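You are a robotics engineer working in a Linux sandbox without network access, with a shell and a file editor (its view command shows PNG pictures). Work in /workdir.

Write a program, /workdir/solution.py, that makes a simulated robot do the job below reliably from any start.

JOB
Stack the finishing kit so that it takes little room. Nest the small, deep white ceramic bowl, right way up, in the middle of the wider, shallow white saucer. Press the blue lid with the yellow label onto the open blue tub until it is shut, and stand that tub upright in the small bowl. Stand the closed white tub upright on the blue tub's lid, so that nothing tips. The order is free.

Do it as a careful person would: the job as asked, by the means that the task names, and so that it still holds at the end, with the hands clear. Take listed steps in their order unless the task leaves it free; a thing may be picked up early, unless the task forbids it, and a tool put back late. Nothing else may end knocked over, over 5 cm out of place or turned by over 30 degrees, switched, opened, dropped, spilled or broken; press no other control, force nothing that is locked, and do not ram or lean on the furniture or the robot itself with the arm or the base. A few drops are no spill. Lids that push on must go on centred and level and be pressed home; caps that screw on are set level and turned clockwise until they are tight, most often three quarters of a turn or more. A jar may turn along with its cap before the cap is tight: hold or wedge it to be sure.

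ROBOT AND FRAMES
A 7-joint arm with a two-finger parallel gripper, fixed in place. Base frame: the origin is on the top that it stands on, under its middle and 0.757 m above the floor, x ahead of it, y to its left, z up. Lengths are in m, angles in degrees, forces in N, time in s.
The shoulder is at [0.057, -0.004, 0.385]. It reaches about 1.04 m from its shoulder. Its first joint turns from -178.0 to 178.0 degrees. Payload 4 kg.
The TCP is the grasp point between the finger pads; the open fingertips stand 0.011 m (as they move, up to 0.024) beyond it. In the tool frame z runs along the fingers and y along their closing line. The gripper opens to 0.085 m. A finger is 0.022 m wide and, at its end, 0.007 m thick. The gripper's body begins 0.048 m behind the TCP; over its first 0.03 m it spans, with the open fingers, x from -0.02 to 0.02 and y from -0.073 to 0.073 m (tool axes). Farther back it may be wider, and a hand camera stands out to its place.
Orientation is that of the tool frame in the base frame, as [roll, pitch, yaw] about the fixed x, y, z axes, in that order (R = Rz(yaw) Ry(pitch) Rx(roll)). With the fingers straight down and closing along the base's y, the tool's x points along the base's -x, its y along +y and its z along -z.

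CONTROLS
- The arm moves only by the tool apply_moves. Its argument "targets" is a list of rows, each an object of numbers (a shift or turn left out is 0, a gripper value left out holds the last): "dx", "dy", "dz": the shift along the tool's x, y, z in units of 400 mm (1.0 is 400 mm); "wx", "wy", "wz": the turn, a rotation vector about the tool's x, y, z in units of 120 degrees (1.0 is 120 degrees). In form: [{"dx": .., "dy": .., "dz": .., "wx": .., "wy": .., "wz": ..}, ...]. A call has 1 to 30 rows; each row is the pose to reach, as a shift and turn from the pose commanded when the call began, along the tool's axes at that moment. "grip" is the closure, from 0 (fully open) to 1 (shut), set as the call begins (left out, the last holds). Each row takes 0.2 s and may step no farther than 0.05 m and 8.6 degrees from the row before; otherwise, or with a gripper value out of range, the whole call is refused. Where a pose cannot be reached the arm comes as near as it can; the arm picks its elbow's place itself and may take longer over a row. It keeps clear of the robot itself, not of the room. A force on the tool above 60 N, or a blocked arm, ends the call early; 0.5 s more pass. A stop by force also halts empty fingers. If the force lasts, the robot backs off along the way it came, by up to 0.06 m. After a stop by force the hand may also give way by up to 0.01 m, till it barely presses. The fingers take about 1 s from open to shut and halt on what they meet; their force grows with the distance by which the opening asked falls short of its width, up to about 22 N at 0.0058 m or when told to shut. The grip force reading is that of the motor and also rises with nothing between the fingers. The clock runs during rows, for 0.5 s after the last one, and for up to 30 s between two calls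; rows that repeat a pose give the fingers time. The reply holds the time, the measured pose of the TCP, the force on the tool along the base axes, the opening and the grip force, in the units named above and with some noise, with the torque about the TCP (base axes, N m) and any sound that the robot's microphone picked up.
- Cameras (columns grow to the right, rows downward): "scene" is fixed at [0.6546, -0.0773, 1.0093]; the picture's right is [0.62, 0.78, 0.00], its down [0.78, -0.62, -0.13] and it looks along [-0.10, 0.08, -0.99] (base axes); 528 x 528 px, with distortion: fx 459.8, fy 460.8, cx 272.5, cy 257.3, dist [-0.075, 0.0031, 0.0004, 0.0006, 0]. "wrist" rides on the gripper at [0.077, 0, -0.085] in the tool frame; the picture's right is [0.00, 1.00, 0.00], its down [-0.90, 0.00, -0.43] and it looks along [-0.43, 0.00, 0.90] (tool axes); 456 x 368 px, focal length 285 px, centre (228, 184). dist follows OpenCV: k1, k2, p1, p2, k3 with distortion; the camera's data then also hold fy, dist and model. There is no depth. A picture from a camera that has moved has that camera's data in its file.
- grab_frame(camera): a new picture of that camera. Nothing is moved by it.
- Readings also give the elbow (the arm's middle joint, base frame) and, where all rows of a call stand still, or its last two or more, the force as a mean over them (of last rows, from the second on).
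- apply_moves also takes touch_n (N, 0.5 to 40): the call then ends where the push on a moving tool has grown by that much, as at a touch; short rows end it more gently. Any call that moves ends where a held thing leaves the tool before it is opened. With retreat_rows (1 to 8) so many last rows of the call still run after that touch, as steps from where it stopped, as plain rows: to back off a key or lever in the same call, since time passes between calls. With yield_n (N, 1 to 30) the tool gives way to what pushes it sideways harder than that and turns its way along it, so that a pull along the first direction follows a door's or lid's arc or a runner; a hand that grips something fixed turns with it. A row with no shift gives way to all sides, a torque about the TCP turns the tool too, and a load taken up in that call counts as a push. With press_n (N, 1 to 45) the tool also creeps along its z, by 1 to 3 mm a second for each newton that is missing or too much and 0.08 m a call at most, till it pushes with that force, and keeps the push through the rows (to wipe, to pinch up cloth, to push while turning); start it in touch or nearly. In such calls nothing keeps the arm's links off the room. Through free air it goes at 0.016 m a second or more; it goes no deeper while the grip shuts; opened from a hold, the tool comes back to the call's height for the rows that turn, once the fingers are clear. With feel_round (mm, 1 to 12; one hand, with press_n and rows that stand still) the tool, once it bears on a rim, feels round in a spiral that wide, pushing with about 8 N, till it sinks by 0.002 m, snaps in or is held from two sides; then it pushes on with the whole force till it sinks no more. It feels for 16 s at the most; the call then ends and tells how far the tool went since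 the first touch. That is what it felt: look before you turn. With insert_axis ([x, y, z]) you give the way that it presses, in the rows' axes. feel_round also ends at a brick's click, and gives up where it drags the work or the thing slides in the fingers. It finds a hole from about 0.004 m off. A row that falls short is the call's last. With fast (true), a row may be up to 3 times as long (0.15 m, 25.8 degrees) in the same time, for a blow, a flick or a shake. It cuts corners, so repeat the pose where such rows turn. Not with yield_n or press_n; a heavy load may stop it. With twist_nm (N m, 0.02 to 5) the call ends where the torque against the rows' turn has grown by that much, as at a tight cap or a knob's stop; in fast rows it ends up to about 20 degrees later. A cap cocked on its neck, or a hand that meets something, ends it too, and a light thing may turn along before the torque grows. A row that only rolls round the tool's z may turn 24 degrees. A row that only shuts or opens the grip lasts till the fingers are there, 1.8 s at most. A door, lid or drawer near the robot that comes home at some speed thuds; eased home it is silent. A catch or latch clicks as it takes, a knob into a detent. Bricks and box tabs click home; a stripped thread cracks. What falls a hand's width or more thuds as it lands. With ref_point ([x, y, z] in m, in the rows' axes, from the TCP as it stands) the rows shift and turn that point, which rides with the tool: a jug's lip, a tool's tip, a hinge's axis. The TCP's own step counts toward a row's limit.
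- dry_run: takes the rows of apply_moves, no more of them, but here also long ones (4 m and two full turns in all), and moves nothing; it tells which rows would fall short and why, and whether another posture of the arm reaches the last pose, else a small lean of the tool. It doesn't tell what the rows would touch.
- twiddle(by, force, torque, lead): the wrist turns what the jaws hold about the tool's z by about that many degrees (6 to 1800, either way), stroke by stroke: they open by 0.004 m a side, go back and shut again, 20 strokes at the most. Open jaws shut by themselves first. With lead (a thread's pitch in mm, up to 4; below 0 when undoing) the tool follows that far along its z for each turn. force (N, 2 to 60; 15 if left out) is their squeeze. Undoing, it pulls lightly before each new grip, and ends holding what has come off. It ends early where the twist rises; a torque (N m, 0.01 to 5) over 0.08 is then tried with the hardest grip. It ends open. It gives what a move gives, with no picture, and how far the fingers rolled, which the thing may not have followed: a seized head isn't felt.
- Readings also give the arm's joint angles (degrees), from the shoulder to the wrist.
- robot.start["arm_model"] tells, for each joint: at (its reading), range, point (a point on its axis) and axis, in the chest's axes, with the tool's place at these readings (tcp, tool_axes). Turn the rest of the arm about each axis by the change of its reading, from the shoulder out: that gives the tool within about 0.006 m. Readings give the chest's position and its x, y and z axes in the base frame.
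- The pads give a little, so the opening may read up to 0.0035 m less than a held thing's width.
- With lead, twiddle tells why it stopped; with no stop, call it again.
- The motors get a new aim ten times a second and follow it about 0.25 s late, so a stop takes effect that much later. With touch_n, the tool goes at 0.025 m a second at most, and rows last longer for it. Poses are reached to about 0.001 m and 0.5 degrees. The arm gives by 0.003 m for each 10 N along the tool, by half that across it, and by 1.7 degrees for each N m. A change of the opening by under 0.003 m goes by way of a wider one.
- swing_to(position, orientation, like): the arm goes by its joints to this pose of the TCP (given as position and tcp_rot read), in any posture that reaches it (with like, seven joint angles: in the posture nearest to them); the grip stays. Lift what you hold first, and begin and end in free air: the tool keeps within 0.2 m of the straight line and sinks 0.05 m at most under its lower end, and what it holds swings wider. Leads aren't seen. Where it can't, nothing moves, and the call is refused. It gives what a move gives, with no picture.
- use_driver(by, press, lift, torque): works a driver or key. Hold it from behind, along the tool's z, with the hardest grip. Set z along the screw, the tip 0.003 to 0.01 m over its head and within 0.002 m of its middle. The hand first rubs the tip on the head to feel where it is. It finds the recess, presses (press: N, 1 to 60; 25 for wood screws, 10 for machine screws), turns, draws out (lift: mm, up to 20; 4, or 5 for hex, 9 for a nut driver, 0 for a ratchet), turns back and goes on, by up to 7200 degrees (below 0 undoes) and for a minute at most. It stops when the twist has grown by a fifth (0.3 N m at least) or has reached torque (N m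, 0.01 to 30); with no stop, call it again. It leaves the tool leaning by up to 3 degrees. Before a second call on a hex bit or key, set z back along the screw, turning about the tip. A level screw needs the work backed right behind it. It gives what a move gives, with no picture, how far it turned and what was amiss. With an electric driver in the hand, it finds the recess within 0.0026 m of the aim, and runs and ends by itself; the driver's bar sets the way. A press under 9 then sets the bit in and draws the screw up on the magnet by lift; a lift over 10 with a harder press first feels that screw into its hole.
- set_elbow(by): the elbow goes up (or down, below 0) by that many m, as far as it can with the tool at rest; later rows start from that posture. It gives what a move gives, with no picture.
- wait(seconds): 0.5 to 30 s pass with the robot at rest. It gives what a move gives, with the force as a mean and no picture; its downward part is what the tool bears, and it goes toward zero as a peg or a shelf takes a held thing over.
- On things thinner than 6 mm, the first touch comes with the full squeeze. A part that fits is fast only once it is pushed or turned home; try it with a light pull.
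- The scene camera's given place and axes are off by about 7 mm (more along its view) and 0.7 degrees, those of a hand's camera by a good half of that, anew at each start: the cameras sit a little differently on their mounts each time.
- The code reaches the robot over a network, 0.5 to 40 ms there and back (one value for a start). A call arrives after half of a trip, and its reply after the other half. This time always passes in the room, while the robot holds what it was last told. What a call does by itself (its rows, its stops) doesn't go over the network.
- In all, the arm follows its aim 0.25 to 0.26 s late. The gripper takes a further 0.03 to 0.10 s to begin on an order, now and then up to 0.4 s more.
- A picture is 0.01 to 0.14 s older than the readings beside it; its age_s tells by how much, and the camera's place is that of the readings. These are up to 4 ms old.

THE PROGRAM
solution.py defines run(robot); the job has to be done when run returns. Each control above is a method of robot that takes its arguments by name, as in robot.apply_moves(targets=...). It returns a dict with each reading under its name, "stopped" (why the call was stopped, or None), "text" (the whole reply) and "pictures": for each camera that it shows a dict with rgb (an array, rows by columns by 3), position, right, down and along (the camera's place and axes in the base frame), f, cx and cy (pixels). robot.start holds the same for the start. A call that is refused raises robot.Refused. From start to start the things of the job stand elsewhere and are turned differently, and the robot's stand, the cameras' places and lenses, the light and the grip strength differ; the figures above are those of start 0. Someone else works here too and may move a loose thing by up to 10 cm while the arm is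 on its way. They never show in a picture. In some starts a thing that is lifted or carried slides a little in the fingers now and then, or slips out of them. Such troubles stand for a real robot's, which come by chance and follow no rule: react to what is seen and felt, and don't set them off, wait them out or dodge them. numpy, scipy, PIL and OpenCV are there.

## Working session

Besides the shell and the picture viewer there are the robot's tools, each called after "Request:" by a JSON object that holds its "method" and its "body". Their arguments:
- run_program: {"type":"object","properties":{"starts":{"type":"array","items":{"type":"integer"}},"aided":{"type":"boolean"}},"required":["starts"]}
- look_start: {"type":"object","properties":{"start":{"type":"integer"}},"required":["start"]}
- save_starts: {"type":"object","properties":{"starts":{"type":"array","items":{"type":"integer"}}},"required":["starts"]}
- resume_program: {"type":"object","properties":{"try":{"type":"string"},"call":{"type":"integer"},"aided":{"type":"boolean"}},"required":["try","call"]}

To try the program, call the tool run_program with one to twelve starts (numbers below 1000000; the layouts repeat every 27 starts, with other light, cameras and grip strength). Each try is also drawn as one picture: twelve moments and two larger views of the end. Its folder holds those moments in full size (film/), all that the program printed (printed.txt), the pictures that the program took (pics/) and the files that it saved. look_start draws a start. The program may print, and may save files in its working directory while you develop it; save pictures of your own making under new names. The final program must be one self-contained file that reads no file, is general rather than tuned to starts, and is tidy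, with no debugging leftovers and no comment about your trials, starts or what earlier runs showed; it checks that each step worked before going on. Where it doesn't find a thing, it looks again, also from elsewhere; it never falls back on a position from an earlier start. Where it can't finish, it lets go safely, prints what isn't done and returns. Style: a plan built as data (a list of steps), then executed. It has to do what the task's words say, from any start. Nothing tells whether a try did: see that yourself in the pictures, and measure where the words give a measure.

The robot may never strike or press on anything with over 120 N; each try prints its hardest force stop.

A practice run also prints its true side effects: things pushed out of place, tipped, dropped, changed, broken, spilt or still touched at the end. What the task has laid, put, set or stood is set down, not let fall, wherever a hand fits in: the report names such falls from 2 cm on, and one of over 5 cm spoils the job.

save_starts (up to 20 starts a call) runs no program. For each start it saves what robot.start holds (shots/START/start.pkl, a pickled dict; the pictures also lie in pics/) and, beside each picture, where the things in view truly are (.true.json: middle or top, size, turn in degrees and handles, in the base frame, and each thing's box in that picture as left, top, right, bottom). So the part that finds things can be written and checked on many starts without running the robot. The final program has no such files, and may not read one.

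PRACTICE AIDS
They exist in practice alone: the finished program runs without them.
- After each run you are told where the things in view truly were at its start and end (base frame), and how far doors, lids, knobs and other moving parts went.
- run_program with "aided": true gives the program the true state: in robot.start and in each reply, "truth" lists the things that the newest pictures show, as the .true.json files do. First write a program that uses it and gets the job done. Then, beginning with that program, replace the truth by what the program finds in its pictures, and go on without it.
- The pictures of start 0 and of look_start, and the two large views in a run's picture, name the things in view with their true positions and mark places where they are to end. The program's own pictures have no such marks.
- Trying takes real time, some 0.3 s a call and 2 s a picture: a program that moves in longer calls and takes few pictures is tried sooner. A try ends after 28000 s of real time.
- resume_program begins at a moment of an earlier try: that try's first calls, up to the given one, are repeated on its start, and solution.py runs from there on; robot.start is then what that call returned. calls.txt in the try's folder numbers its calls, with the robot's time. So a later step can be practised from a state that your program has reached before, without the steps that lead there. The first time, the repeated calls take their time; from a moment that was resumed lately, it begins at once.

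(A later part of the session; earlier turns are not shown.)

Request:
{"method": "run_program", "body": {"starts": [417,418,419,420,421,422,423,424,425,426,427,428], "aided": false}}

```text
start 417: the program ran to its end; ended at 371 s after 225 calls; force stops 0; side effects: none; picture: runs/036_start417/film.png
truly, at the start (base frame, m): dip dish middle [1.028, -0.021, 0.015], turned -164.0 degrees; trinket dish middle [0.593, 0.08, 0.012], turned -129.0 degrees; flux tub middle [0.79, 0.181, 0.011], turned -177.0 degrees; wax tub middle [0.43, 0.0, 0.014], turned 0.0 degrees; flux tub lid middle [0.72, 0.17, 0.005], turned 0.0 degrees; bass tailpiece stud middle [0.298, 0.398, 0.079], turned to -0.0 degrees (shut -720.0, open 720.0); tailpiece middle [0.302, 0.44, 0.076], slid to 0.0 (shut -0.003, open 0.003); treble tailpiece stud middle [0.305, 0.482, 0.079], turned to -0.0 degrees (shut -720.0, open 720.0); guitar volume knob middle [0.326, 0.52, 0.078], turned to 300.0 degrees (shut 0.0, open 300.0); electric guitar middle [-0.042, 0.467, 0.047], turned -5.0 degrees; guitar strap middle [0.198, 0.309, 0.009]; guitar tone knob middle [0.303, 0.565, 0.074], turned to 300.0 degrees (shut 0.0, open 300.0); guitar bass-cut knob middle [0.363, 0.559, 0.071], turned to 0.0 degrees (shut 0.0, open 300.0); notched straightedge middle [0.162, 0.279, 0.004], turned -15.0 degrees; capo middle [0.043, 0.277, 0.011], turned -15.0 degrees; capo lever middle [0.042, 0.273, 0.01], turned to -0.0 degrees (shut 0.0, open 25.0)
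truly, at the end (base frame, m): dip dish middle [0.592, 0.082, 0.023], turned -174.0 degrees; trinket dish middle [0.593, 0.08, 0.012], turned -129.0 degrees; flux tub lid middle [0.593, 0.081, 0.036], turned -4.0 degrees; wax tub lid middle [0.593, 0.082, 0.067], turned 9.0 degrees; guitar pick middle [0.571, 0.188, 0.004], turned 40.0 degrees; rosewood offcut middle [0.74, 0.32, 0.004], turned -4.0 degrees; brown flux dauber middle [0.885, 0.165, 0.035], turned 0.0 degrees
truly, parts that move: bass tailpiece stud turns from -720 (shut) to 720 (open) degrees: -0 at the start, -0 to -0 on the way, -0 at the end; tailpiece slides from -3 (shut) to 3 (open) mm: 0 at the start, 0 to 0 on the way, 0 at the end; treble tailpiece stud turns from -720 (shut) to 720 (open) degrees: -0 at the start, -0 to -0 on the way, -0 at the end; guitar volume knob turns from 0 (shut) to 300 (open) degrees: 300 at the start, 300 to 300 on the way, 300 at the end; guitar tone knob turns from 0 (shut) to 300 (open) degrees: 300 at the start, 300 to 300 on the way, 300 at the end; guitar bass-cut knob turns from 0 (shut) to 300 (open) degrees: 0 at the start, 0 to 0 on the way, 0 at the end; capo lever turns from 0 (shut) to 25 (open) degrees: -0 at the start, -0 to -0 on the way, -0 at the end

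start 418: the program ran to its end; ended at 359 s after 221 calls; force stops 0; side effects: none; picture: runs/036_start418/film.png
truly, at the start (base frame, m): dip dish middle [0.913, -0.053, 0.015], turned -138.0 degrees; trinket dish middle [0.661, 0.04, 0.012], turned -59.0 degrees; flux tub middle [0.738, 0.241, 0.011], turned -31.0 degrees; flux tub lid middle [0.72, 0.17, 0.005], turned 0.0 degrees; wax tub lid middle [0.43, 0.0, 0.026], turned 0.0 degrees; guitar pick middle [0.571, 0.188, 0.004], turned 40.0 degrees
truly, at the end (base frame, m): dip dish middle [0.662, 0.038, 0.023], turned -120.0 degrees; trinket dish middle [0.661, 0.038, 0.012], turned -59.0 degrees; flux tub lid middle [0.662, 0.037, 0.036], turned -41.0 degrees; wax tub lid middle [0.663, 0.04, 0.067], turned 5.0 degrees; guitar pick middle [0.571, 0.188, 0.004], turned 40.0 degrees; brown flux dauber middle [0.885, 0.165, 0.035], turned 0.0 degrees; rosewood offcut middle [0.74, 0.32, 0.004], turned -4.0 degrees; wiring jig middle [0.89, 0.25, 0.018], turned 8.0 degrees
truly, parts that move: bass tailpiece stud turns from -720 (shut) to 720 (open) degrees: -0 at the start, -0 to -0 on the way, -0 at the end; tailpiece slides from -3 (shut) to 3 (open) mm: 0 at the start, 0 to 0 on the way, 0 at the end

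start 419: the program ran to its end; ended at 390 s after 234 calls; force stops 0; side effects: none; picture: runs/036_start419/film.png
truly, at the start (base frame, m): dip dish middle [0.844, 0.008, 0.015], turned 5.0 degrees; trinket dish middle [0.699, 0.025, 0.012], turned 128.0 degrees; flux tub middle [0.874, 0.242, 0.011], turned -85.0 degrees; wax tub middle [0.58, 0.0, 0.014], turned 0.0 degrees; flux tub lid middle [0.87, 0.17, 0.005], turned 0.0 degrees; wax tub lid middle [0.58, 0.0, 0.026], turned 0.0 degrees; guitar pick middle [0.721, 0.188, 0.004], turned 40.0 degrees; tailpiece middle [0.452, 0.44, 0.076], slid to 0.0 (shut -0.003, open 0.003); guitar strap middle [0.348, 0.309, 0.009]; notched straightedge middle [0.312, 0.279, 0.004], turned -15.0 degrees; treble tailpiece stud middle [0.455, 0.482, 0.079], turned to -0.0 degrees (shut -720.0, open 720.0); electric guitar middle [0.108, 0.467, 0.047], turned -5.0 degrees; guitar volume knob middle [0.476, 0.52, 0.078], turned to 300.0 degrees (shut 0.0, open 300.0); guitar jack plug middle [0.705, 0.474, 0.01], turned 0.0 degrees; guitar bass-cut knob middle [0.513, 0.559, 0.071], turned to 0.0 degrees (shut 0.0, open 300.0); guitar tone knob middle [0.453, 0.565, 0.074], turned to 300.0 degrees (shut 0.0, open 300.0)
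truly, at the end (base frame, m): dip dish middle [0.702, 0.023, 0.023], turned 19.0 degrees; trinket dish middle [0.699, 0.025, 0.012], turned 128.0 degrees; wax tub lid middle [0.704, 0.023, 0.067], turned 2.0 degrees; guitar pick middle [0.721, 0.188, 0.004], turned 40.0 degrees
truly, parts that move: tailpiece slides from -3 (shut) to 3 (open) mm: 0 at the start, 0 to 0 on the way, 0 at the end; treble tailpiece stud turns from -720 (shut) to 720 (open) degrees: -0 at the start, -0 to -0 on the way, -0 at the end; guitar volume knob turns from 0 (shut) to 300 (open) degrees: 300 at the start, 300 to 300 on the way, 300 at the end; guitar bass-cut knob turns from 0 (shut) to 300 (open) degrees: 0 at the start, 0 to 0 on the way, 0 at the end; guitar tone knob turns from 0 (shut) to 300 (open) degrees: 300 at the start, 300 to 300 on the way, 300 at the end; amplifier gain knob turns from 0 (shut) to 270 (open) degrees: 135 at the start, 135 to 135 on the way, 135 at the end
Trying again: the small bowl is not where it was.

start 420: the program ran to its end; ended at 356 s after 214 calls; force stops 0; side effects: none; picture: runs/036_start420/film.png
truly, at the start (base frame, m): dip dish middle [0.865, -0.127, 0.012], turned 26.0 degrees; trinket dish middle [0.757, -0.309, 0.009], turned -63.0 degrees; flux tub middle [0.614, -0.009, 0.008], turned 135.0 degrees; flux tub lid middle [0.636, -0.255, 0.002], turned 45.0 degrees; rosewood offcut middle [0.544, -0.134, 0.001], turned 41.0 degrees; guitar jack plug middle [0.305, -0.156, 0.007], turned 45.0 degrees; amplifier volume knob middle [0.359, 0.153, 0.196], turned to 135.0 degrees (shut 0.0, open 270.0); microfibre cloth middle [0.445, -0.011, 0.0]; guitar pick middle [0.518, -0.347, 0.001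], turned 85.0 degrees; wiring jig middle [0.7, -0.078, 0.015], turned 53.0 degrees; grey oil dauber middle [0.559, 0.078, 0.032], turned 45.0 degrees; brown flux dauber middle [0.757, -0.142, 0.032], turned 45.0 degrees; white wax dauber middle [0.513, 0.117, 0.032], turned 45.0 degrees; practice amplifier middle [0.325, 0.155, 0.093], turned 45.0 degrees; bass tailpiece stud middle [0.177, -0.392, 0.076], turned to -0.0 degrees (shut -720.0, open 720.0)
truly, at the end (base frame, m): dip dish middle [0.758, -0.308, 0.02], turned 1.0 degrees; trinket dish middle [0.757, -0.309, 0.009], turned -63.0 degrees; wax tub lid middle [0.758, -0.308, 0.064], turned 11.0 degrees; brown flux dauber middle [0.757, -0.142, 0.032], turned 45.0 degrees; guitar pick middle [0.518, -0.347, 0.001], turned 85.0 degrees; wiring jig middle [0.7, -0.078, 0.015], turned 53.0 degrees; rosewood offcut middle [0.544, -0.134, 0.001], turned 41.0 degrees
truly, parts that move: amplifier volume knob turns from 0 (shut) to 270 (open) degrees: 135 at the start, 135 to 135 on the way, 135 at the end; bass tailpiece stud turns from -720 (shut) to 720 (open) degrees: -0 at the start, -0 to -0 on the way, -0 at the end; soldering heat knob turns from 0 (shut) to 270 (open) degrees: 0 at the start, 0 to 0 on the way, 0 at the end; soldering power switch turns from -18 (shut) to 18 (open) degrees: -18 at the start, -18 to -18 on the way, -18 at the end; tailpiece slides from -3 (shut) to 3 (open) mm: 0 at the start, 0 to 0 on the way, 0 at the end; treble tailpiece stud turns from -720 (shut) to 720 (open) degrees: -0 at the start, -0 to -0 on the way, -0 at the end; guitar volume knob turns from 0 (shut) to 300 (open) degrees: 300 at the start, 300 to 300 on the way, 300 at the end

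start 421: the program ran to its end; ended at 369 s after 223 calls; force stops 0; side effects: none; picture: runs/036_start421/film.png
truly, at the start (base frame, m): dip dish middle [0.971, -0.089, 0.015], turned 67.0 degrees; trinket dish middle [0.625, -0.068, 0.012], turned 176.0 degrees; flux tub middle [0.658, 0.238, 0.011], turned 37.0 degrees; wax tub middle [0.43, 0.0, 0.014], turned 0.0 degrees; flux tub lid middle [0.72, 0.17, 0.005], turned 0.0 degrees; wax tub lid middle [0.43, 0.0, 0.026], turned 0.0 degrees
truly, at the end (base frame, m): dip dish middle [0.625, -0.069, 0.023], turned 74.0 degrees; trinket dish middle [0.625, -0.068, 0.012], turned 176.0 degrees; flux tub lid middle [0.626, -0.069, 0.036], turned -12.0 degrees; wax tub lid middle [0.626, -0.069, 0.067], turned -7.0 degrees; guitar pick middle [0.571, 0.188, 0.004], turned 40.0 degrees
truly, parts that move: bass tailpiece stud turns from -720 (shut) to 720 (open) degrees: -0 at the start, -0 to -0 on the way, -0 at the end; tailpiece slides from -3 (shut) to 3 (open) mm: 0 at the start, 0 to 0 on the way, 0 at the end; treble tailpiece stud turns from -720 (shut) to 720 (open) degrees: -0 at the start, -0 to -0 on the way, -0 at the end

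start 422: the program ran to its end; ended at 355 s after 216 calls; force stops 0; side effects: none; picture: runs/036_start422/film.png
truly, at the start (base frame, m): dip dish middle [0.862, -0.036, 0.015], turned 55.0 degrees; trinket dish middle [0.674, -0.018, 0.012], turned -111.0 degrees; flux tub middle [0.837, 0.237, 0.011], turned -33.0 degrees; wax tub middle [0.48, 0.0, 0.014], turned 0.0 degrees; flux tub lid middle [0.77, 0.17, 0.005], turned 0.0 degrees
truly, at the end (base frame, m): dip dish middle [0.674, -0.017, 0.023], turned 49.0 degrees; trinket dish middle [0.674, -0.018, 0.012], turned -111.0 degrees; wax tub middle [0.677, -0.017, 0.055], turned -2.0 degrees; flux tub lid middle [0.675, -0.017, 0.036], turned -14.0 degrees; wax tub lid middle [0.677, -0.017, 0.067], turned -2.0 degrees; guitar pick middle [0.621, 0.188, 0.004], turned 40.0 degrees; brown flux dauber middle [0.935, 0.165, 0.035], turned 0.0 degrees
truly, parts that move: bass tailpiece stud turns from -720 (shut) to 720 (open) degrees: -0 at the start, -0 to -0 on the way, -0 at the end; tailpiece slides from -3 (shut) to 3 (open) mm: 0 at the start, 0 to 0 on the way, 0 at the end; amplifier gain knob turns from 0 (shut) to 270 (open) degrees: 135 at the start, 135 to 135 on the way, 135 at the end; amplifier volume knob turns from 0 (shut) to 270 (open) degrees: 135 at the start, 135 to 135 on the way, 135 at the end; soldering heat knob turns from 0 (shut) to 270 (open) degrees: 0 at the start, 0 to 0 on the way, 0 at the end

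start 423: the program ran to its end; ended at 410 s after 249 calls; force stops 0; side effects: none; picture: runs/036_start423/film.png
truly, at the start (base frame, m): dip dish middle [0.738, 0.722, 0.015], turned 2.0 degrees; trinket dish middle [0.518, 0.58, 0.012], turned -137.0 degrees; flux tub middle [0.401, 0.725, 0.011], turned 10.0 degrees; wax tub middle [0.304, 0.304, 0.014], turned 45.0 degrees; flux tub lid middle [0.389, 0.629, 0.005], turned 45.0 degrees; bass tailpiece stud middle [-0.07, 0.492, 0.079], turned to -0.0 degrees (shut -720.0, open 720.0); tailpiece middle [-0.098, 0.525, 0.076], slid to 0.0 (shut -0.003, open 0.003); guitar volume knob middle [-0.136, 0.598, 0.078], turned to 300.0 degrees (shut 0.0, open 300.0); electric guitar middle [-0.36, 0.3, 0.047], turned 40.0 degrees; guitar strap middle [-0.079, 0.359, 0.009]; guitar tone knob middle [-0.185, 0.614, 0.074], turned to 300.0 degrees (shut 0.0, open 300.0); guitar bass-cut knob middle [-0.138, 0.652, 0.071], turned to 0.0 degrees (shut 0.0, open 300.0); notched straightedge middle [-0.083, 0.312, 0.004], turned 30.0 degrees; guitar jack plug middle [0.057, 0.728, 0.01], turned 45.0 degrees; capo lever middle [-0.164, 0.223, 0.01], turned to -0.0 degrees (shut 0.0, open 25.0); capo middle [-0.165, 0.226, 0.011], turned 30.0 degrees
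truly, at the end (base frame, m): dip dish middle [0.52, 0.579, 0.023], turned 51.0 degrees; trinket dish middle [0.518, 0.58, 0.012], turned -137.0 degrees; flux tub lid middle [0.521, 0.58, 0.036], turned 35.0 degrees; wax tub lid middle [0.52, 0.582, 0.067], turned 45.0 degrees; brown flux dauber middle [0.509, 0.742, 0.035], turned 45.0 degrees; guitar pick middle [0.271, 0.537, 0.004], turned 85.0 degrees; wiring jig middle [0.453, 0.806, 0.018], turned 53.0 degrees; rosewood offcut middle [0.297, 0.749, 0.004], turned 41.0 degrees
truly, parts that move: bass tailpiece stud turns from -720 (shut) to 720 (open) degrees: -0 at the start, -0 to -0 on the way, -0 at the end; tailpiece slides from -3 (shut) to 3 (open) mm: 0 at the start, 0 to 0 on the way, 0 at the end; guitar volume knob turns from 0 (shut) to 300 (open) degrees: 300 at the start, 300 to 300 on the way, 300 at the end; guitar tone knob turns from 0 (shut) to 300 (open) degrees: 300 at the start, 300 to 300 on the way, 300 at the end; guitar bass-cut knob turns from 0 (shut) to 300 (open) degrees: 0 at the start, 0 to 0 on the way, 0 at the end; capo lever turns from 0 (shut) to 25 (open) degrees: -0 at the start, -0 to -0 on the way, -0 at the end; amplifier gain knob turns from 0 (shut) to 270 (open) degrees: 135 at the start, 135 to 135 on the way, 135 at the end; amplifier volume knob turns from 0 (shut) to 270 (open) degrees: 135 at the start, 135 to 135 on the way, 135 at the end
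Trying again: a move ended early (stopped in row 6: the held thing left the tool; the commanded pose is now the measured one).

start 424: the program ran to its end; ended at 355 s after 213 calls; force stops 0; side effects: none; picture: runs/036_start424/film.png
truly, at the start (base frame, m): dip dish middle [0.768, -0.083, 0.015], turned 96.0 degrees; trinket dish middle [0.602, -0.016, 0.012], turned 118.0 degrees; flux tub middle [0.804, 0.236, 0.011], turned 14.0 degrees; wax tub middle [0.48, 0.0, 0.014], turned 0.0 degrees; flux tub lid middle [0.77, 0.17, 0.005], turned 0.0 degrees; bass tailpiece stud middle [0.348, 0.398, 0.079], turned to -0.0 degrees (shut -720.0, open 720.0); tailpiece middle [0.352, 0.44, 0.076], slid to 0.0 (shut -0.003, open 0.003); treble tailpiece stud middle [0.355, 0.482, 0.079], turned to -0.0 degrees (shut -720.0, open 720.0); guitar strap middle [0.248, 0.309, 0.009]; electric guitar middle [0.008, 0.467, 0.047], turned -5.0 degrees; guitar volume knob middle [0.376, 0.52, 0.078], turned to 300.0 degrees (shut 0.0, open 300.0); notched straightedge middle [0.212, 0.279, 0.004], turned -15.0 degrees; guitar bass-cut knob middle [0.413, 0.559, 0.071], turned to 0.0 degrees (shut 0.0, open 300.0); guitar pick middle [0.621, 0.188, 0.004], turned 40.0 degrees; wax tub lid middle [0.48, 0.0, 0.026], turned 0.0 degrees; guitar jack plug middle [0.605, 0.474, 0.01], turned 0.0 degrees
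truly, at the end (base frame, m): dip dish middle [0.604, -0.018, 0.023], turned 112.0 degrees; trinket dish middle [0.602, -0.017, 0.012], turned 118.0 degrees; flux tub lid middle [0.604, -0.018, 0.036], turned -25.0 degrees; wax tub lid middle [0.605, -0.017, 0.067], turned -2.0 degrees; guitar pick middle [0.621, 0.188, 0.004], turned 40.0 degrees
truly, parts that move: bass tailpiece stud turns from -720 (shut) to 720 (open) degrees: -0 at the start, -0 to -0 on the way, -0 at the end; tailpiece slides from -3 (shut) to 3 (open) mm: 0 at the start, 0 to 0 on the way, 0 at the end; treble tailpiece stud turns from -720 (shut) to 720 (open) degrees: -0 at the start, -0 to -0 on the way, -0 at the end; guitar volume knob turns from 0 (shut) to 300 (open) degrees: 300 at the start, 300 to 300 on the way, 300 at the end; guitar bass-cut knob turns from 0 (shut) to 300 (open) degrees: 0 at the start, 0 to 0 on the way, 0 at the end

start 425: the program ran to its end; ended at 361 s after 212 calls; force stops 0; side effects: none; picture: runs/036_start425/film.png
truly, at the start (base frame, m): dip dish middle [0.963, -0.016, 0.015], turned 92.0 degrees; trinket dish middle [0.695, -0.072, 0.012], turned 170.0 degrees; flux tub middle [0.713, 0.239, 0.011], turned 45.0 degrees; flux tub lid middle [0.67, 0.17, 0.005], turned 0.0 degrees; guitar pick middle [0.521, 0.188, 0.004], turned 40.0 degrees; guitar jack plug middle [0.505, 0.474, 0.01], turned 0.0 degrees; tailpiece middle [0.252, 0.44, 0.076], slid to 0.0 (shut -0.003, open 0.003); guitar bass-cut knob middle [0.313, 0.559, 0.071], turned to 0.0 degrees (shut 0.0, open 300.0); rosewood offcut middle [0.69, 0.32, 0.004], turned -4.0 degrees; electric guitar middle [-0.092, 0.467, 0.047], turned -5.0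 degrees; guitar strap middle [0.148, 0.309, 0.009]; wax tub lid middle [0.38, 0.0, 0.026], turned 0.0 degrees; microfibre cloth middle [0.707, 0.478, 0.003]; input jack plug middle [0.648, 0.652, 0.199], turned 0.0 degrees; notched straightedge middle [0.112, 0.279, 0.004], turned -15.0 degrees; guitar lead middle [0.501, 0.671, 0.044]
truly, at the end (base frame, m): dip dish middle [0.695, -0.076, 0.023], turned 98.0 degrees; trinket dish middle [0.694, -0.075, 0.012], turned 170.0 degrees; wax tub lid middle [0.697, -0.075, 0.067], turned 13.0 degrees; brown flux dauber middle [0.835, 0.165, 0.035], turned 0.0 degrees; guitar pick middle [0.521, 0.188, 0.004], turned 40.0 degrees
truly, parts that move: tailpiece slides from -3 (shut) to 3 (open) mm: 0 at the start, 0 to 0 on the way, 0 at the end; guitar bass-cut knob turns from 0 (shut) to 300 (open) degrees: 0 at the start, 0 to 0 on the way, 0 at the end; amplifier gain knob turns from 0 (shut) to 270 (open) degrees: 135 at the start, 135 to 135 on the way, 135 at the end; soldering heat knob turns from 0 (shut) to 270 (open) degrees: 0 at the start, 0 to 0 on the way, 0 at the end

start 426: the program ran to its end; ended at 403 s after 243 calls; force stops 0; side effects: none; picture: runs/036_start426/film.png
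truly, at the start (base frame, m): dip dish middle [0.871, -0.109, 0.015], turned -23.0 degrees; trinket dish middle [0.694, -0.008, 0.012], turned -92.0 degrees; flux tub middle [0.838, 0.163, 0.011], turned -107.0 degrees; wax tub middle [0.48, 0.0, 0.014], turned 0.0 degrees; flux tub lid middle [0.77, 0.17, 0.005], turned 0.0 degrees; wax tub lid middle [0.48, 0.0, 0.026], turned 0.0 degrees
truly, at the end (base frame, m): dip dish middle [0.696, -0.009, 0.023], turned 6.0 degrees; trinket dish middle [0.694, -0.008, 0.012], turned -92.0 degrees; flux tub lid middle [0.696, -0.011, 0.036], turned -55.0 degrees; wax tub lid middle [0.696, -0.011, 0.067], turned -1.0 degrees; guitar pick middle [0.621, 0.188, 0.004], turned 40.0 degrees; brown flux dauber middle [0.935, 0.165, 0.035], turned 0.0 degrees
truly, parts that move: bass tailpiece stud turns from -720 (shut) to 720 (open) degrees: -0 at the start, -0 to -0 on the way, -0 at the end; tailpiece slides from -3 (shut) to 3 (open) mm: 0 at the start, 0 to 0 on the way, 0 at the end
Trying again: the open blue tub is not where it was.

start 427: the program ran to its end; ended at 348 s after 209 calls; force stops 0; side effects: none; picture: runs/036_start427/film.png
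truly, at the start (base frame, m): dip dish middle [0.785, -0.114, 0.015], turned 167.0 degrees; trinket dish middle [0.632, 0.044, 0.012], turned -32.0 degrees; flux tub middle [0.836, 0.159, 0.011], turned 91.0 degrees; flux tub lid middle [0.77, 0.17, 0.005], turned 0.0 degrees; bass tailpiece stud middle [0.348, 0.398, 0.079], turned to -0.0 degrees (shut -720.0, open 720.0); tailpiece middle [0.352, 0.44, 0.076], slid to 0.0 (shut -0.003, open 0.003); treble tailpiece stud middle [0.355, 0.482, 0.079], turned to -0.0 degrees (shut -720.0, open 720.0); guitar volume knob middle [0.376, 0.52, 0.078], turned to 300.0 degrees (shut 0.0, open 300.0); guitar bass-cut knob middle [0.413, 0.559, 0.071], turned to 0.0 degrees (shut 0.0, open 300.0); guitar tone knob middle [0.353, 0.565, 0.074], turned to 300.0 degrees (shut 0.0, open 300.0); electric guitar middle [0.008, 0.467, 0.047], turned -5.0 degrees; guitar jack plug middle [0.605, 0.474, 0.01], turned 0.0 degrees; guitar strap middle [0.248, 0.309, 0.009]; guitar pick middle [0.621, 0.188, 0.004], turned 40.0 degrees; notched straightedge middle [0.212, 0.279, 0.004], turned -15.0 degrees; guitar lead middle [0.601, 0.671, 0.044]
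truly, at the end (base frame, m): dip dish middle [0.633, 0.045, 0.023], turned 171.0 degrees; trinket dish middle [0.632, 0.044, 0.012], turned -31.0 degrees; flux tub lid middle [0.633, 0.044, 0.036], turned -9.0 degrees; wax tub lid middle [0.633, 0.044, 0.067], turned 5.0 degrees; guitar pick middle [0.621, 0.188, 0.004], turned 40.0 degrees; brown flux dauber middle [0.935, 0.165, 0.035], turned 0.0 degrees; rosewood offcut middle [0.79, 0.32, 0.004], turned -4.0 degrees
truly, parts that move: bass tailpiece stud turns from -720 (shut) to 720 (open) degrees: -0 at the start, -0 to -0 on the way, -0 at the end; tailpiece slides from -3 (shut) to 3 (open) mm: 0 at the start, 0 to 0 on the way, 0 at the end; treble tailpiece stud turns from -720 (shut) to 720 (open) degrees: -0 at the start, -0 to -0 on the way, -0 at the end; guitar volume knob turns from 0 (shut) to 300 (open) degrees: 300 at the start, 300 to 300 on the way, 300 at the end; guitar bass-cut knob turns from 0 (shut) to 300 (open) degrees: 0 at the start, 0 to 0 on the way, 0 at the end; guitar tone knob turns from 0 (shut) to 300 (open) degrees: 300 at the start, 300 to 300 on the way, 300 at the end

start 428: the program ran to its end; ended at 363 s after 215 calls; force stops 0; side effects: none; picture: runs/036_start428/film.png
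truly, at the start (base frame, m): dip dish middle [0.764, 0.557, 0.012], turned 148.0 degrees; trinket dish middle [0.852, 0.307, 0.009], turned -102.0 degrees; flux tub middle [0.646, 0.445, 0.008], turned -113.0 degrees; wax tub middle [0.8, 0.08, 0.011], turned 90.0 degrees; flux tub lid middle [0.63, 0.37, 0.002], turned 90.0 degrees; guitar jack plug middle [0.326, 0.205, 0.007], turned 90.0 degrees; microfibre cloth middle [0.322, 0.407, 0.0]; rosewood offcut middle [0.48, 0.39, 0.001], turned 86.0 degrees; guitar lead middle [0.129, 0.201, 0.041]; guitar bass-cut knob middle [0.241, 0.013, 0.068], turned to 0.0 degrees (shut 0.0, open 300.0); practice amplifier middle [0.12, 0.44, 0.093], turned 90.0 degrees; guitar volume knob middle [0.28, -0.023, 0.075], turned to 300.0 degrees (shut 0.0, open 300.0); treble tailpiece stud middle [0.318, -0.045, 0.076], turned to -0.0 degrees (shut -720.0, open 720.0); tailpiece middle [0.36, -0.048, 0.073], slid to 0.0 (shut -0.003, open 0.003); bass tailpiece stud middle [0.402, -0.052, 0.076], turned to -0.0 degrees (shut -720.0, open 720.0); guitar pick middle [0.612, 0.222, 0.001], turned 130.0 degrees
truly, at the end (base frame, m): dip dish middle [0.852, 0.307, 0.02], turned 112.0 degrees; trinket dish middle [0.852, 0.307, 0.009], turned -102.0 degrees; wax tub middle [0.852, 0.308, 0.052], turned 105.0 degrees; flux tub lid middle [0.852, 0.308, 0.033], turned 78.0 degrees; wax tub lid middle [0.852, 0.308, 0.064], turned 105.0 degrees; guitar pick middle [0.612, 0.222, 0.001], turned 130.0 degrees; brown flux dauber middle [0.635, 0.535, 0.032], turned 90.0 degrees; rosewood offcut middle [0.48, 0.39, 0.001], turned 86.0 degrees
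truly, parts that move: guitar bass-cut knob turns from 0 (shut) to 300 (open) degrees: 0 at the start, 0 to 0 on the way, 0 at the end; guitar volume knob turns from 0 (shut) to 300 (open) degrees: 300 at the start, 300 to 300 on the way, 300 at the end; treble tailpiece stud turns from -720 (shut) to 720 (open) degrees: -0 at the start, -0 to -0 on the way, -0 at the end; tailpiece slides from -3 (shut) to 3 (open) mm: 0 at the start, 0 to 0 on the way, 0 at the end; bass tailpiece stud turns from -720 (shut) to 720 (open) degrees: -0 at the start, -0 to -0 on the way, -0 at the end
```

Request:
{"method": "run_program", "body": {"starts": [429,430,431,1000,2027,3519,7777,12345,54321,100003,424242,987654], "aided": false}}

```text
start 429: the program ran to its end; ended at 379 s after 232 calls; force stops 0; side effects: none; picture: runs/037_start429/film.png
truly, at the start (base frame, m): dip dish middle [0.767, -0.054, 0.015], turned -117.0 degrees; trinket dish middle [0.613, 0.037, 0.012], turned 105.0 degrees; flux tub middle [0.84, 0.214, 0.011], turned -20.0 degrees; wax tub middle [0.48, 0.0, 0.014], turned 0.0 degrees; flux tub lid middle [0.77, 0.17, 0.005], turned 0.0 degrees; wax tub lid middle [0.48, 0.0, 0.026], turned 0.0 degrees
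truly, at the end (base frame, m): dip dish middle [0.613, 0.037, 0.023], turned -116.0 degrees; trinket dish middle [0.613, 0.037, 0.012], turned 105.0 degrees; wax tub lid middle [0.614, 0.036, 0.067], turned 4.0 degrees; guitar pick middle [0.621, 0.188, 0.004], turned 40.0 degrees; brown flux dauber middle [0.935, 0.165, 0.035], turned 0.0 degrees
truly, parts that move: bass tailpiece stud turns from -720 (shut) to 720 (open) degrees: -0 at the start, -0 to -0 on the way, -0 at the end; amplifier gain knob turns from 0 (shut) to 270 (open) degrees: 135 at the start, 135 to 135 on the way, 135 at the end; soldering heat knob turns from 0 (shut) to 270 (open) degrees: 0 at the start, 0 to 0 on the way, 0 at the end; tailpiece slides from -3 (shut) to 3 (open) mm: 0 at the start, 0 to 0 on the way, 0 at the end; treble tailpiece stud turns from -720 (shut) to 720 (open) degrees: -0 at the start, -0 to -0 on the way, -0 at the end
Trying again: the small bowl is not where it was.

start 430: the program ran to its end; ended at 409 s after 248 calls; force stops 0; side effects: none; picture: runs/037_start430/film.png
truly, at the start (base frame, m): dip dish middle [0.884, -0.013, 0.015], turned -43.0 degrees; trinket dish middle [0.628, 0.012, 0.012], turned 124.0 degrees; flux tub middle [0.718, 0.242, 0.011], turned 40.0 degrees; flux tub lid middle [0.77, 0.17, 0.005], turned 0.0 degrees; wax tub lid middle [0.48, 0.0, 0.026], turned 0.0 degrees; guitar pick middle [0.621, 0.188, 0.004], turned 40.0 degrees
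truly, at the end (base frame, m): dip dish middle [0.629, 0.011, 0.023], turned -30.0 degrees; trinket dish middle [0.628, 0.012, 0.012], turned 124.0 degrees; flux tub lid middle [0.63, 0.01, 0.036], turned -3.0 degrees; wax tub lid middle [0.63, 0.01, 0.067], turned 1.0 degrees; guitar pick middle [0.621, 0.188, 0.004], turned 40.0 degrees; brown flux dauber middle [0.935, 0.165, 0.035], turned 0.0 degrees
truly, parts that move: bass tailpiece stud turns from -720 (shut) to 720 (open) degrees: -0 at the start, -0 to -0 on the way, -0 at the end; tailpiece slides from -3 (shut) to 3 (open) mm: 0 at the start, 0 to 0 on the way, 0 at the end; treble tailpiece stud turns from -720 (shut) to 720 (open) degrees: -0 at the start, -0 to -0 on the way, -0 at the end; guitar volume knob turns from 0 (shut) to 300 (open) degrees: 300 at the start, 300 to 300 on the way, 300 at the end
Trying again: a move ended early (stopped in row 6: the held thing left the tool; the commanded pose is now the measured one).

start 431: the program ran to its end; ended at 417 s after 252 calls; force stops 0; side effects: none; picture: runs/037_start431/film.png
truly, at the start (base frame, m): dip dish middle [0.78, 0.531, 0.012], turned 76.0 degrees; trinket dish middle [0.851, 0.276, 0.009], turned 141.0 degrees; flux tub middle [0.429, 0.538, 0.008], turned -56.0 degrees; wax tub middle [0.8, 0.08, 0.011], turned 90.0 degrees; flux tub lid middle [0.63, 0.37, 0.002], turned 90.0 degrees; bass tailpiece stud middle [0.402, -0.052, 0.076], turned to -0.0 degrees (shut -720.0, open 720.0); tailpiece middle [0.36, -0.048, 0.073], slid to 0.0 (shut -0.003, open 0.003); guitar strap middle [0.491, -0.152, 0.006]; notched straightedge middle [0.521, -0.188, 0.001], turned 75.0 degrees; electric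 guitar middle [0.333, -0.392, 0.044], turned 85.0 degrees; treble tailpiece stud middle [0.318, -0.045, 0.076], turned to -0.0 degrees (shut -720.0, open 720.0); capo lever middle [0.527, -0.308, 0.007], turned to -0.0 degrees (shut 0.0, open 25.0); guitar volume knob middle [0.28, -0.023, 0.075], turned to 300.0 degrees (shut 0.0, open 300.0); capo middle [0.523, -0.306, 0.008], turned 75.0 degrees; guitar tone knob middle [0.235, -0.047, 0.071], turned to 300.0 degrees (shut 0.0, open 300.0); guitar bass-cut knob middle [0.241, 0.013, 0.068], turned to 0.0 degrees (shut 0.0, open 300.0)
truly, at the end (base frame, m): dip dish middle [0.85, 0.276, 0.02], turned 46.0 degrees; trinket dish middle [0.851, 0.276, 0.009], turned 141.0 degrees; wax tub middle [0.849, 0.276, 0.052], turned 53.0 degrees; flux tub lid middle [0.85, 0.275, 0.033], turned 97.0 degrees; wax tub lid middle [0.849, 0.276, 0.064], turned 53.0 degrees; guitar pick middle [0.612, 0.222, 0.001], turned 130.0 degrees; brown flux dauber middle [0.635, 0.535, 0.032], turned 90.0 degrees
truly, parts that move: bass tailpiece stud turns from -720 (shut) to 720 (open) degrees: -0 at the start, -0 to -0 on the way, -0 at the end; tailpiece slides from -3 (shut) to 3 (open) mm: 0 at the start, 0 to 0 on the way, 0 at the end; treble tailpiece stud turns from -720 (shut) to 720 (open) degrees: -0 at the start, -0 to -0 on the way, -0 at the end; capo lever turns from 0 (shut) to 25 (open) degrees: -0 at the start, -0 to -0 on the way, -0 at the end; guitar volume knob turns from 0 (shut) to 300 (open) degrees: 300 at the start, 300 to 300 on the way, 300 at the end; guitar tone knob turns from 0 (shut) to 300 (open) degrees: 300 at the start, 300 to 300 on the way, 300 at the end; guitar bass-cut knob turns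 from 0 (shut) to 300 (open) degrees: 0 at the start, 0 to 0 on the way, 0 at the end; amplifier gain knob turns from 0 (shut) to 270 (open) degrees: 135 at the start, 135 to 135 on the way, 135 at the end
Trying again: a move ended early (stopped in row 8: the held thing left the tool; the commanded pose is now the measured one).

start 1000: the program ran to its end; ended at 401 s after 242 calls; force stops 0; side effects: none; picture: runs/037_start1000/film.png
truly, at the start (base frame, m): dip dish middle [0.756, 0.231, 0.012], turned -7.0 degrees; trinket dish middle [0.894, 0.177, 0.009], turned 86.0 degrees; flux tub middle [0.459, 0.518, 0.008], turned -158.0 degrees; wax tub middle [0.8, 0.08, 0.011], turned 90.0 degrees; flux tub lid middle [0.63, 0.37, 0.002], turned 90.0 degrees; bass tailpiece stud middle [0.402, -0.052, 0.076], turned to -0.0 degrees (shut -720.0, open 720.0); tailpiece middle [0.36, -0.048, 0.073], slid to 0.0 (shut -0.003, open 0.003); guitar strap middle [0.491, -0.152, 0.006]; notched straightedge middle [0.521, -0.188, 0.001], turned 75.0 degrees; treble tailpiece stud middle [0.318, -0.045, 0.076], turned to -0.0 degrees (shut -720.0, open 720.0); electric guitar middle [0.333, -0.392, 0.044], turned 85.0 degrees; guitar volume knob middle [0.28, -0.023, 0.075], turned to 300.0 degrees (shut 0.0, open 300.0); capo lever middle [0.527, -0.308, 0.007], turned to -0.0 degrees (shut 0.0, open 25.0); capo middle [0.523, -0.306, 0.008], turned 75.0 degrees; guitar tone knob middle [0.235, -0.047, 0.071], turned to 300.0 degrees (shut 0.0, open 300.0); guitar bass-cut knob middle [0.241, 0.013, 0.068], turned to 0.0 degrees (shut 0.0, open 300.0)
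truly, at the end (base frame, m): dip dish middle [0.894, 0.176, 0.02], turned -24.0 degrees; trinket dish middle [0.894, 0.177, 0.009], turned 86.0 degrees; wax tub lid middle [0.895, 0.177, 0.064], turned 126.0 degrees; guitar pick middle [0.612, 0.222, 0.001], turned 130.0 degrees
truly, parts that move: bass tailpiece stud turns from -720 (shut) to 720 (open) degrees: -0 at the start, -0 to -0 on the way, -0 at the end; tailpiece slides from -3 (shut) to 3 (open) mm: 0 at the start, 0 to 0 on the way, 0 at the end; treble tailpiece stud turns from -720 (shut) to 720 (open) degrees: -0 at the start, -0 to -0 on the way, -0 at the end; guitar volume knob turns from 0 (shut) to 300 (open) degrees: 300 at the start, 300 to 300 on the way, 300 at the end; capo lever turns from 0 (shut) to 25 (open) degrees: -0 at the start, -0 to -0 on the way, -0 at the end; guitar tone knob turns from 0 (shut) to 300 (open) degrees: 300 at the start, 300 to 300 on the way, 300 at the end; guitar bass-cut knob turns from 0 (shut) to 300 (open) degrees: 0 at the start, 0 to 0 on the way, 0 at the end; amplifier gain knob turns from 0 (shut) to 270 (open) degrees: 135 at the start, 135 to 135 on the way, 135 at the end
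Trying again: the small bowl is not where it was.

start 2027: the program ran to its end; ended at 381 s after 220 calls; force stops 0; side effects: none; picture: runs/037_start2027/film.png
truly, at the start (base frame, m): dip dish middle [0.728, 0.599, 0.012], turned 117.0 degrees; trinket dish middle [0.781, 0.196, 0.009], turned -79.0 degrees; flux tub middle [0.615, 0.438, 0.008], turned 113.0 degrees; wax tub middle [0.8, 0.08, 0.011], turned 90.0 degrees; flux tub lid middle [0.63, 0.37, 0.002], turned 90.0 degrees; input jack plug middle [0.148, 0.348, 0.196], turned 90.0 degrees; amplifier gain knob middle [0.146, 0.4, 0.196], turned to 135.0 degrees (shut 0.0, open 270.0); guitar jack plug middle [0.326, 0.205, 0.007], turned 90.0 degrees; rosewood offcut middle [0.48, 0.39, 0.001], turned 86.0 degrees; microfibre cloth middle [0.322, 0.407, 0.0]; guitar volume knob middle [0.28, -0.023, 0.075], turned to 300.0 degrees (shut 0.0, open 300.0); guitar lead middle [0.129, 0.201, 0.041]; guitar pick middle [0.612, 0.222, 0.001], turned 130.0 degrees; tailpiece middle [0.36, -0.048, 0.073], slid to 0.0 (shut -0.003, open 0.003); bass tailpiece stud middle [0.402, -0.052, 0.076], turned to -0.0 degrees (shut -720.0, open 720.0); treble tailpiece stud middle [0.318, -0.045, 0.076], turned to -0.0 degrees (shut -720.0, open 720.0)
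truly, at the end (base frame, m): dip dish middle [0.783, 0.198, 0.02], turned 101.0 degrees; trinket dish middle [0.781, 0.196, 0.009], turned -79.0 degrees; flux tub lid middle [0.784, 0.2, 0.033], turned 26.0 degrees; wax tub lid middle [0.784, 0.201, 0.064], turned 149.0 degrees; guitar pick middle [0.612, 0.222, 0.001], turned 130.0 degrees; rosewood offcut middle [0.48, 0.39, 0.001], turned 86.0 degrees; brown flux dauber middle [0.635, 0.535, 0.032], turned 90.0 degrees
truly, parts that move: amplifier gain knob turns from 0 (shut) to 270 (open) degrees: 135 at the start, 135 to 135 on the way, 135 at the end; guitar volume knob turns from 0 (shut) to 300 (open) degrees: 300 at the start, 300 to 300 on the way, 300 at the end; tailpiece slides from -3 (shut) to 3 (open) mm: 0 at the start, 0 to 0 on the way, 0 at the end; bass tailpiece stud turns from -720 (shut) to 720 (open) degrees: -0 at the start, -0 to -0 on the way, -0 at the end; treble tailpiece stud turns from -720 (shut) to 720 (open) degrees: -0 at the start, -0 to -0 on the way, -0 at the end

start 3519: the program ran to its end; ended at 354 s after 213 calls; force stops 0; side effects: none; picture: runs/037_start3519/film.png
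truly, at the start (base frame, m): dip dish middle [0.818, -0.006, 0.015], turned 86.0 degrees; trinket dish middle [0.69, -0.093, 0.012], turned 108.0 degrees; flux tub middle [0.881, 0.236, 0.011], turned -89.0 degrees; wax tub middle [0.53, 0.0, 0.014], turned 0.0 degrees; flux tub lid middle [0.82, 0.17, 0.005], turned 0.0 degrees; bass tailpiece stud middle [0.398, 0.398, 0.079], turned to -0.0 degrees (shut -720.0, open 720.0); guitar strap middle [0.298, 0.309, 0.009]; notched straightedge middle [0.262, 0.279, 0.004], turned -15.0 degrees; tailpiece middle [0.402, 0.44, 0.076], slid to 0.0 (shut -0.003, open 0.003); wax tub lid middle [0.53, 0.0, 0.026], turned 0.0 degrees; pickup switch middle [0.156, 0.394, 0.095], turned to 20.0 degrees (shut -20.0, open 20.0); treble tailpiece stud middle [0.405, 0.482, 0.079], turned to -0.0 degrees (shut -720.0, open 720.0); electric guitar middle [0.058, 0.467, 0.047], turned -5.0 degrees; guitar volume knob middle [0.426, 0.52, 0.078], turned to 300.0 degrees (shut 0.0, open 300.0); guitar pick middle [0.671, 0.188, 0.004], turned 40.0 degrees
truly, at the end (base frame, m): dip dish middle [0.689, -0.095, 0.023], turned 86.0 degrees; trinket dish middle [0.689, -0.095, 0.012], turned 108.0 degrees; flux tub lid middle [0.69, -0.095, 0.036], turned -21.0 degrees; wax tub lid middle [0.691, -0.095, 0.067], turned -9.0 degrees; guitar pick middle [0.671, 0.188, 0.004], turned 40.0 degrees
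truly, parts that move: bass tailpiece stud turns from -720 (shut) to 720 (open) degrees: -0 at the start, -0 to -0 on the way, -0 at the end; tailpiece slides from -3 (shut) to 3 (open) mm: 0 at the start, 0 to 0 on the way, 0 at the end; pickup switch turns from -20 (shut) to 20 (open) degrees: 20 at the start, 20 to 20 on the way, 20 at the end; treble tailpiece stud turns from -720 (shut) to 720 (open) degrees: -0 at the start, -0 to -0 on the way, -0 at the end; guitar volume knob turns from 0 (shut) to 300 (open) degrees: 300 at the start, 300 to 300 on the way, 300 at the end

start 7777: the program ran to its end; ended at 435 s after 269 calls; force stops 0; side effects: none; picture: runs/037_start7777/film.png
truly, at the start (base frame, m): dip dish middle [0.756, 0.231, 0.012], turned -7.0 degrees; trinket dish middle [0.894, 0.177, 0.009], turned 86.0 degrees; flux tub middle [0.459, 0.518, 0.008], turned -158.0 degrees; flux tub lid middle [0.63, 0.37, 0.002], turned 90.0 degrees; amplifier gain knob middle [0.146, 0.4, 0.196], turned to 135.0 degrees (shut 0.0, open 270.0); input jack plug middle [0.148, 0.348, 0.196], turned 90.0 degrees; amplifier volume knob middle [0.146, 0.462, 0.196], turned to 135.0 degrees (shut 0.0, open 270.0); microfibre cloth middle [0.322, 0.407, 0.0]; practice amplifier middle [0.12, 0.44, 0.093], turned 90.0 degrees; grey oil dauber middle [0.34, 0.55, 0.032], turned 90.0 degrees; white wax dauber middle [0.28, 0.545, 0.032], turned 90.0 degrees; rosewood offcut middle [0.48, 0.39, 0.001], turned 86.0 degrees; soldering heat knob middle [0.216, 0.647, 0.08], turned to 0.0 degrees (shut 0.0, open 270.0); soldering iron middle [0.382, 0.635, 0.031], turned 90.0 degrees; guitar jack plug middle [0.326, 0.205, 0.007],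 turned 90.0 degrees; wiring jig middle [0.55, 0.54, 0.015], turned 98.0 degrees
truly, at the end (base frame, m): dip dish middle [0.895, 0.178, 0.02], turned -14.0 degrees; trinket dish middle [0.894, 0.177, 0.009], turned 86.0 degrees; wax tub lid middle [0.896, 0.18, 0.064], turned 96.0 degrees; guitar pick middle [0.612, 0.221, 0.001], turned 130.0 degrees
truly, parts that move: amplifier gain knob turns from 0 (shut) to 270 (open) degrees: 135 at the start, 135 to 135 on the way, 135 at the end; amplifier volume knob turns from 0 (shut) to 270 (open) degrees: 135 at the start, 135 to 135 on the way, 135 at the end; soldering heat knob turns from 0 (shut) to 270 (open) degrees: 0 at the start, 0 to 0 on the way, 0 at the end; bass tailpiece stud turns from -720 (shut) to 720 (open) degrees: -0 at the start, -0 to -0 on the way, -0 at the end; tailpiece slides from -3 (shut) to 3 (open) mm: 0 at the start, 0 to 0 on the way, 0 at the end
Trying again: the small bowl is not where it was.
Trying again: a move ended early (stopped in row 8: the held thing left the tool; the commanded pose is now the measured one).

start 12345: the program ran to its end; ended at 364 s after 220 calls; force stops 0; side effects: none; picture: runs/037_start12345/film.png
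truly, at the start (base frame, m): dip dish middle [0.948, -0.08, 0.015], turned -107.0 degrees; trinket dish middle [0.555, 0.031, 0.012], turned -56.0 degrees; flux tub middle [0.734, 0.23, 0.011], turned -9.0 degrees; wax tub middle [0.38, 0.0, 0.014], turned 0.0 degrees; flux tub lid middle [0.67, 0.17, 0.005], turned 0.0 degrees; guitar pick middle [0.521, 0.188, 0.004], turned 40.0 degrees; wax tub lid middle [0.38, 0.0, 0.026], turned 0.0 degrees; tailpiece middle [0.252, 0.44, 0.076], slid to 0.0 (shut -0.003, open 0.003); guitar jack plug middle [0.505, 0.474, 0.01], turned 0.0 degrees; rosewood offcut middle [0.69, 0.32, 0.004], turned -4.0 degrees; guitar volume knob middle [0.276, 0.52, 0.078], turned to 300.0 degrees (shut 0.0, open 300.0); guitar strap middle [0.148, 0.309, 0.009]
truly, at the end (base frame, m): dip dish middle [0.554, 0.029, 0.023], turned -90.0 degrees; trinket dish middle [0.555, 0.03, 0.012], turned -56.0 degrees; flux tub lid middle [0.556, 0.029, 0.036], turned -12.0 degrees; wax tub lid middle [0.556, 0.028, 0.067], turned -17.0 degrees; guitar pick middle [0.521, 0.188, 0.004], turned 40.0 degrees; brown flux dauber middle [0.835, 0.165, 0.035], turned 0.0 degrees; rosewood offcut middle [0.69, 0.32, 0.004], turned -4.0 degrees
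truly, parts that move: tailpiece slides from -3 (shut) to 3 (open) mm: 0 at the start, 0 to 0 on the way, 0 at the end; guitar volume knob turns from 0 (shut) to 300 (open) degrees: 300 at the start, 300 to 300 on the way, 300 at the end

start 54321: the program ran to its end; ended at 361 s after 213 calls; force stops 0; side effects: none; picture: runs/037_start54321/film.png
truly, at the start (base frame, m): dip dish middle [0.767, -0.054, 0.015], turned -117.0 degrees; trinket dish middle [0.613, 0.037, 0.012], turned 105.0 degrees; flux tub middle [0.84, 0.214, 0.011], turned -20.0 degrees; flux tub lid middle [0.77, 0.17, 0.005], turned 0.0 degrees; wax tub lid middle [0.48, 0.0, 0.026], turned 0.0 degrees; guitar pick middle [0.621, 0.188, 0.004], turned 40.0 degrees
truly, at the end (base frame, m): dip dish middle [0.614, 0.037, 0.023], turned -100.0 degrees; trinket dish middle [0.613, 0.037, 0.012], turned 105.0 degrees; flux tub lid middle [0.614, 0.037, 0.036], turned -9.0 degrees; wax tub lid middle [0.616, 0.038, 0.067], turned 4.0 degrees; guitar pick middle [0.621, 0.188, 0.004], turned 40.0 degrees; brown flux dauber middle [0.935, 0.165, 0.035], turned 0.0 degrees
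truly, parts that move: bass tailpiece stud turns from -720 (shut) to 720 (open) degrees: -0 at the start, -0 to -0 on the way, -0 at the end; tailpiece slides from -3 (shut) to 3 (open) mm: 0 at the start, 0 to 0 on the way, 0 at the end; treble tailpiece stud turns from -720 (shut) to 720 (open) degrees: -0 at the start, -0 to -0 on the way, -0 at the end

start 100003: the program ran to its end; ended at 363 s after 212 calls; force stops 0; side effects: none; picture: runs/037_start100003/film.png
truly, at the start (base frame, m): dip dish middle [0.785, -0.114, 0.015], turned 167.0 degrees; trinket dish middle [0.632, 0.044, 0.012], turned -32.0 degrees; flux tub middle [0.836, 0.159, 0.011], turned 91.0 degrees; wax tub middle [0.48, 0.0, 0.014], turned 0.0 degrees; flux tub lid middle [0.77, 0.17, 0.005], turned 0.0 degrees; bass tailpiece stud middle [0.348, 0.398, 0.079], turned to -0.0 degrees (shut -720.0, open 720.0); tailpiece middle [0.352, 0.44, 0.076], slid to 0.0 (shut -0.003, open 0.003); guitar strap middle [0.248, 0.309, 0.009]; treble tailpiece stud middle [0.355, 0.482, 0.079], turned to -0.0 degrees (shut -720.0, open 720.0); electric guitar middle [0.008, 0.467, 0.047], turned -5.0 degrees; notched straightedge middle [0.212, 0.279, 0.004], turned -15.0 degrees; guitar volume knob middle [0.376, 0.52, 0.078], turned to 300.0 degrees (shut 0.0, open 300.0); wax tub lid middle [0.48, 0.0, 0.026], turned 0.0 degrees; guitar pick middle [0.621, 0.188, 0.004], turned 40.0 degrees; guitar jack plug middle [0.605, 0.474, 0.01], turned 0.0 degrees
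truly, at the end (base frame, m): dip dish middle [0.633, 0.045, 0.023], turned 168.0 degrees; trinket dish middle [0.632, 0.044, 0.012], turned -32.0 degrees; flux tub lid middle [0.633, 0.045, 0.036], turned -8.0 degrees; wax tub lid middle [0.634, 0.046, 0.067], turned 5.0 degrees; guitar pick middle [0.621, 0.188, 0.004], turned 40.0 degrees; brown flux dauber middle [0.935, 0.165, 0.035], turned 0.0 degrees; rosewood offcut middle [0.79, 0.32, 0.004], turned -4.0 degrees
truly, parts that move: bass tailpiece stud turns from -720 (shut) to 720 (open) degrees: -0 at the start, -0 to -0 on the way, -0 at the end; tailpiece slides from -3 (shut) to 3 (open) mm: 0 at the start, 0 to 0 on the way, 0 at the end; treble tailpiece stud turns from -720 (shut) to 720 (open) degrees: -0 at the start, -0 to -0 on the way, -0 at the end; guitar volume knob turns from 0 (shut) to 300 (open) degrees: 300 at the start, 300 to 300 on the way, 300 at the end

start 424242: the program ran to its end; ended at 415 s after 250 calls; force stops 0; side effects: none; picture: runs/037_start424242/film.png
truly, at the start (base frame, m): dip dish middle [0.738, 0.722, 0.015], turned 2.0 degrees; trinket dish middle [0.518, 0.58, 0.012], turned -137.0 degrees; flux tub middle [0.401, 0.725, 0.011], turned 10.0 degrees; wax tub middle [0.304, 0.304, 0.014], turned 45.0 degrees; flux tub lid middle [0.389, 0.629, 0.005], turned 45.0 degrees; wax tub lid middle [0.304, 0.304, 0.026], turned 45.0 degrees; guitar pick middle [0.271, 0.537, 0.004], turned 85.0 degrees; rosewood offcut middle [0.297, 0.749, 0.004], turned 41.0 degrees; brown flux dauber middle [0.509, 0.742, 0.035], turned 45.0 degrees; bass tailpiece stud middle [-0.07, 0.492, 0.079], turned to -0.0 degrees (shut -720.0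, open 720.0)
truly, at the end (base frame, m): dip dish middle [0.521, 0.578, 0.023], turned 15.0 degrees; trinket dish middle [0.52, 0.578, 0.012], turned -137.0 degrees; flux tub lid middle [0.521, 0.58, 0.036], turned 34.0 degrees; wax tub lid middle [0.521, 0.58, 0.067], turned 45.0 degrees; brown flux dauber middle [0.509, 0.742, 0.035], turned 45.0 degrees; guitar pick middle [0.271, 0.537, 0.004], turned 85.0 degrees; wiring jig middle [0.453, 0.806, 0.018], turned 53.0 degrees; rosewood offcut middle [0.297, 0.749, 0.004], turned 41.0 degrees
truly, parts that move: bass tailpiece stud turns from -720 (shut) to 720 (open) degrees: -0 at the start, -0 to -0 on the way, -0 at the end; tailpiece slides from -3 (shut) to 3 (open) mm: 0 at the start, 0 to 0 on the way, 0 at the end; soldering heat knob turns from 0 (shut) to 270 (open) degrees: 0 at the start, 0 to 0 on the way, 0 at the end; treble tailpiece stud turns from -720 (shut) to 720 (open) degrees: -0 at the start, -0 to -0 on the way, -0 at the end; guitar volume knob turns from 0 (shut) to 300 (open) degrees: 300 at the start, 300 to 300 on the way, 300 at the end; guitar bass-cut knob turns from 0 (shut) to 300 (open) degrees: 0 at the start, 0 to 0 on the way, 0 at the end; guitar tone knob turns from 0 (shut) to 300 (open) degrees: 300 at the start, 300 to 300 on the way, 300 at the end
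Trying again: the small bowl is not where it was.

start 987654: the program ran to its end; ended at 352 s after 214 calls; force stops 0; side effects: none; picture: runs/037_start987654/film.png
truly, at the start (base frame, m): dip dish middle [0.871, -0.109, 0.015], turned -23.0 degrees; trinket dish middle [0.694, -0.008, 0.012], turned -92.0 degrees; flux tub middle [0.838, 0.163, 0.011], turned -107.0 degrees; wax tub middle [0.48, 0.0, 0.014], turned 0.0 degrees; flux tub lid middle [0.77, 0.17, 0.005], turned 0.0 degrees; wax tub lid middle [0.48, 0.0, 0.026], turned 0.0 degrees
truly, at the end (base frame, m): dip dish middle [0.694, -0.006, 0.023], turned 1.0 degrees; trinket dish middle [0.694, -0.008, 0.012], turned -92.0 degrees; flux tub lid middle [0.695, -0.007, 0.036], turned -13.0 degrees; wax tub lid middle [0.695, -0.007, 0.067], turned -1.0 degrees; guitar pick middle [0.621, 0.188, 0.004], turned 40.0 degrees; brown flux dauber middle [0.935, 0.165, 0.035], turned 0.0 degrees
truly, parts that move: bass tailpiece stud turns from -720 (shut) to 720 (open) degrees: -0 at the start, -0 to -0 on the way, -0 at the end; tailpiece slides from -3 (shut) to 3 (open) mm: 0 at the start, 0 to 0 on the way, 0 at the end
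```

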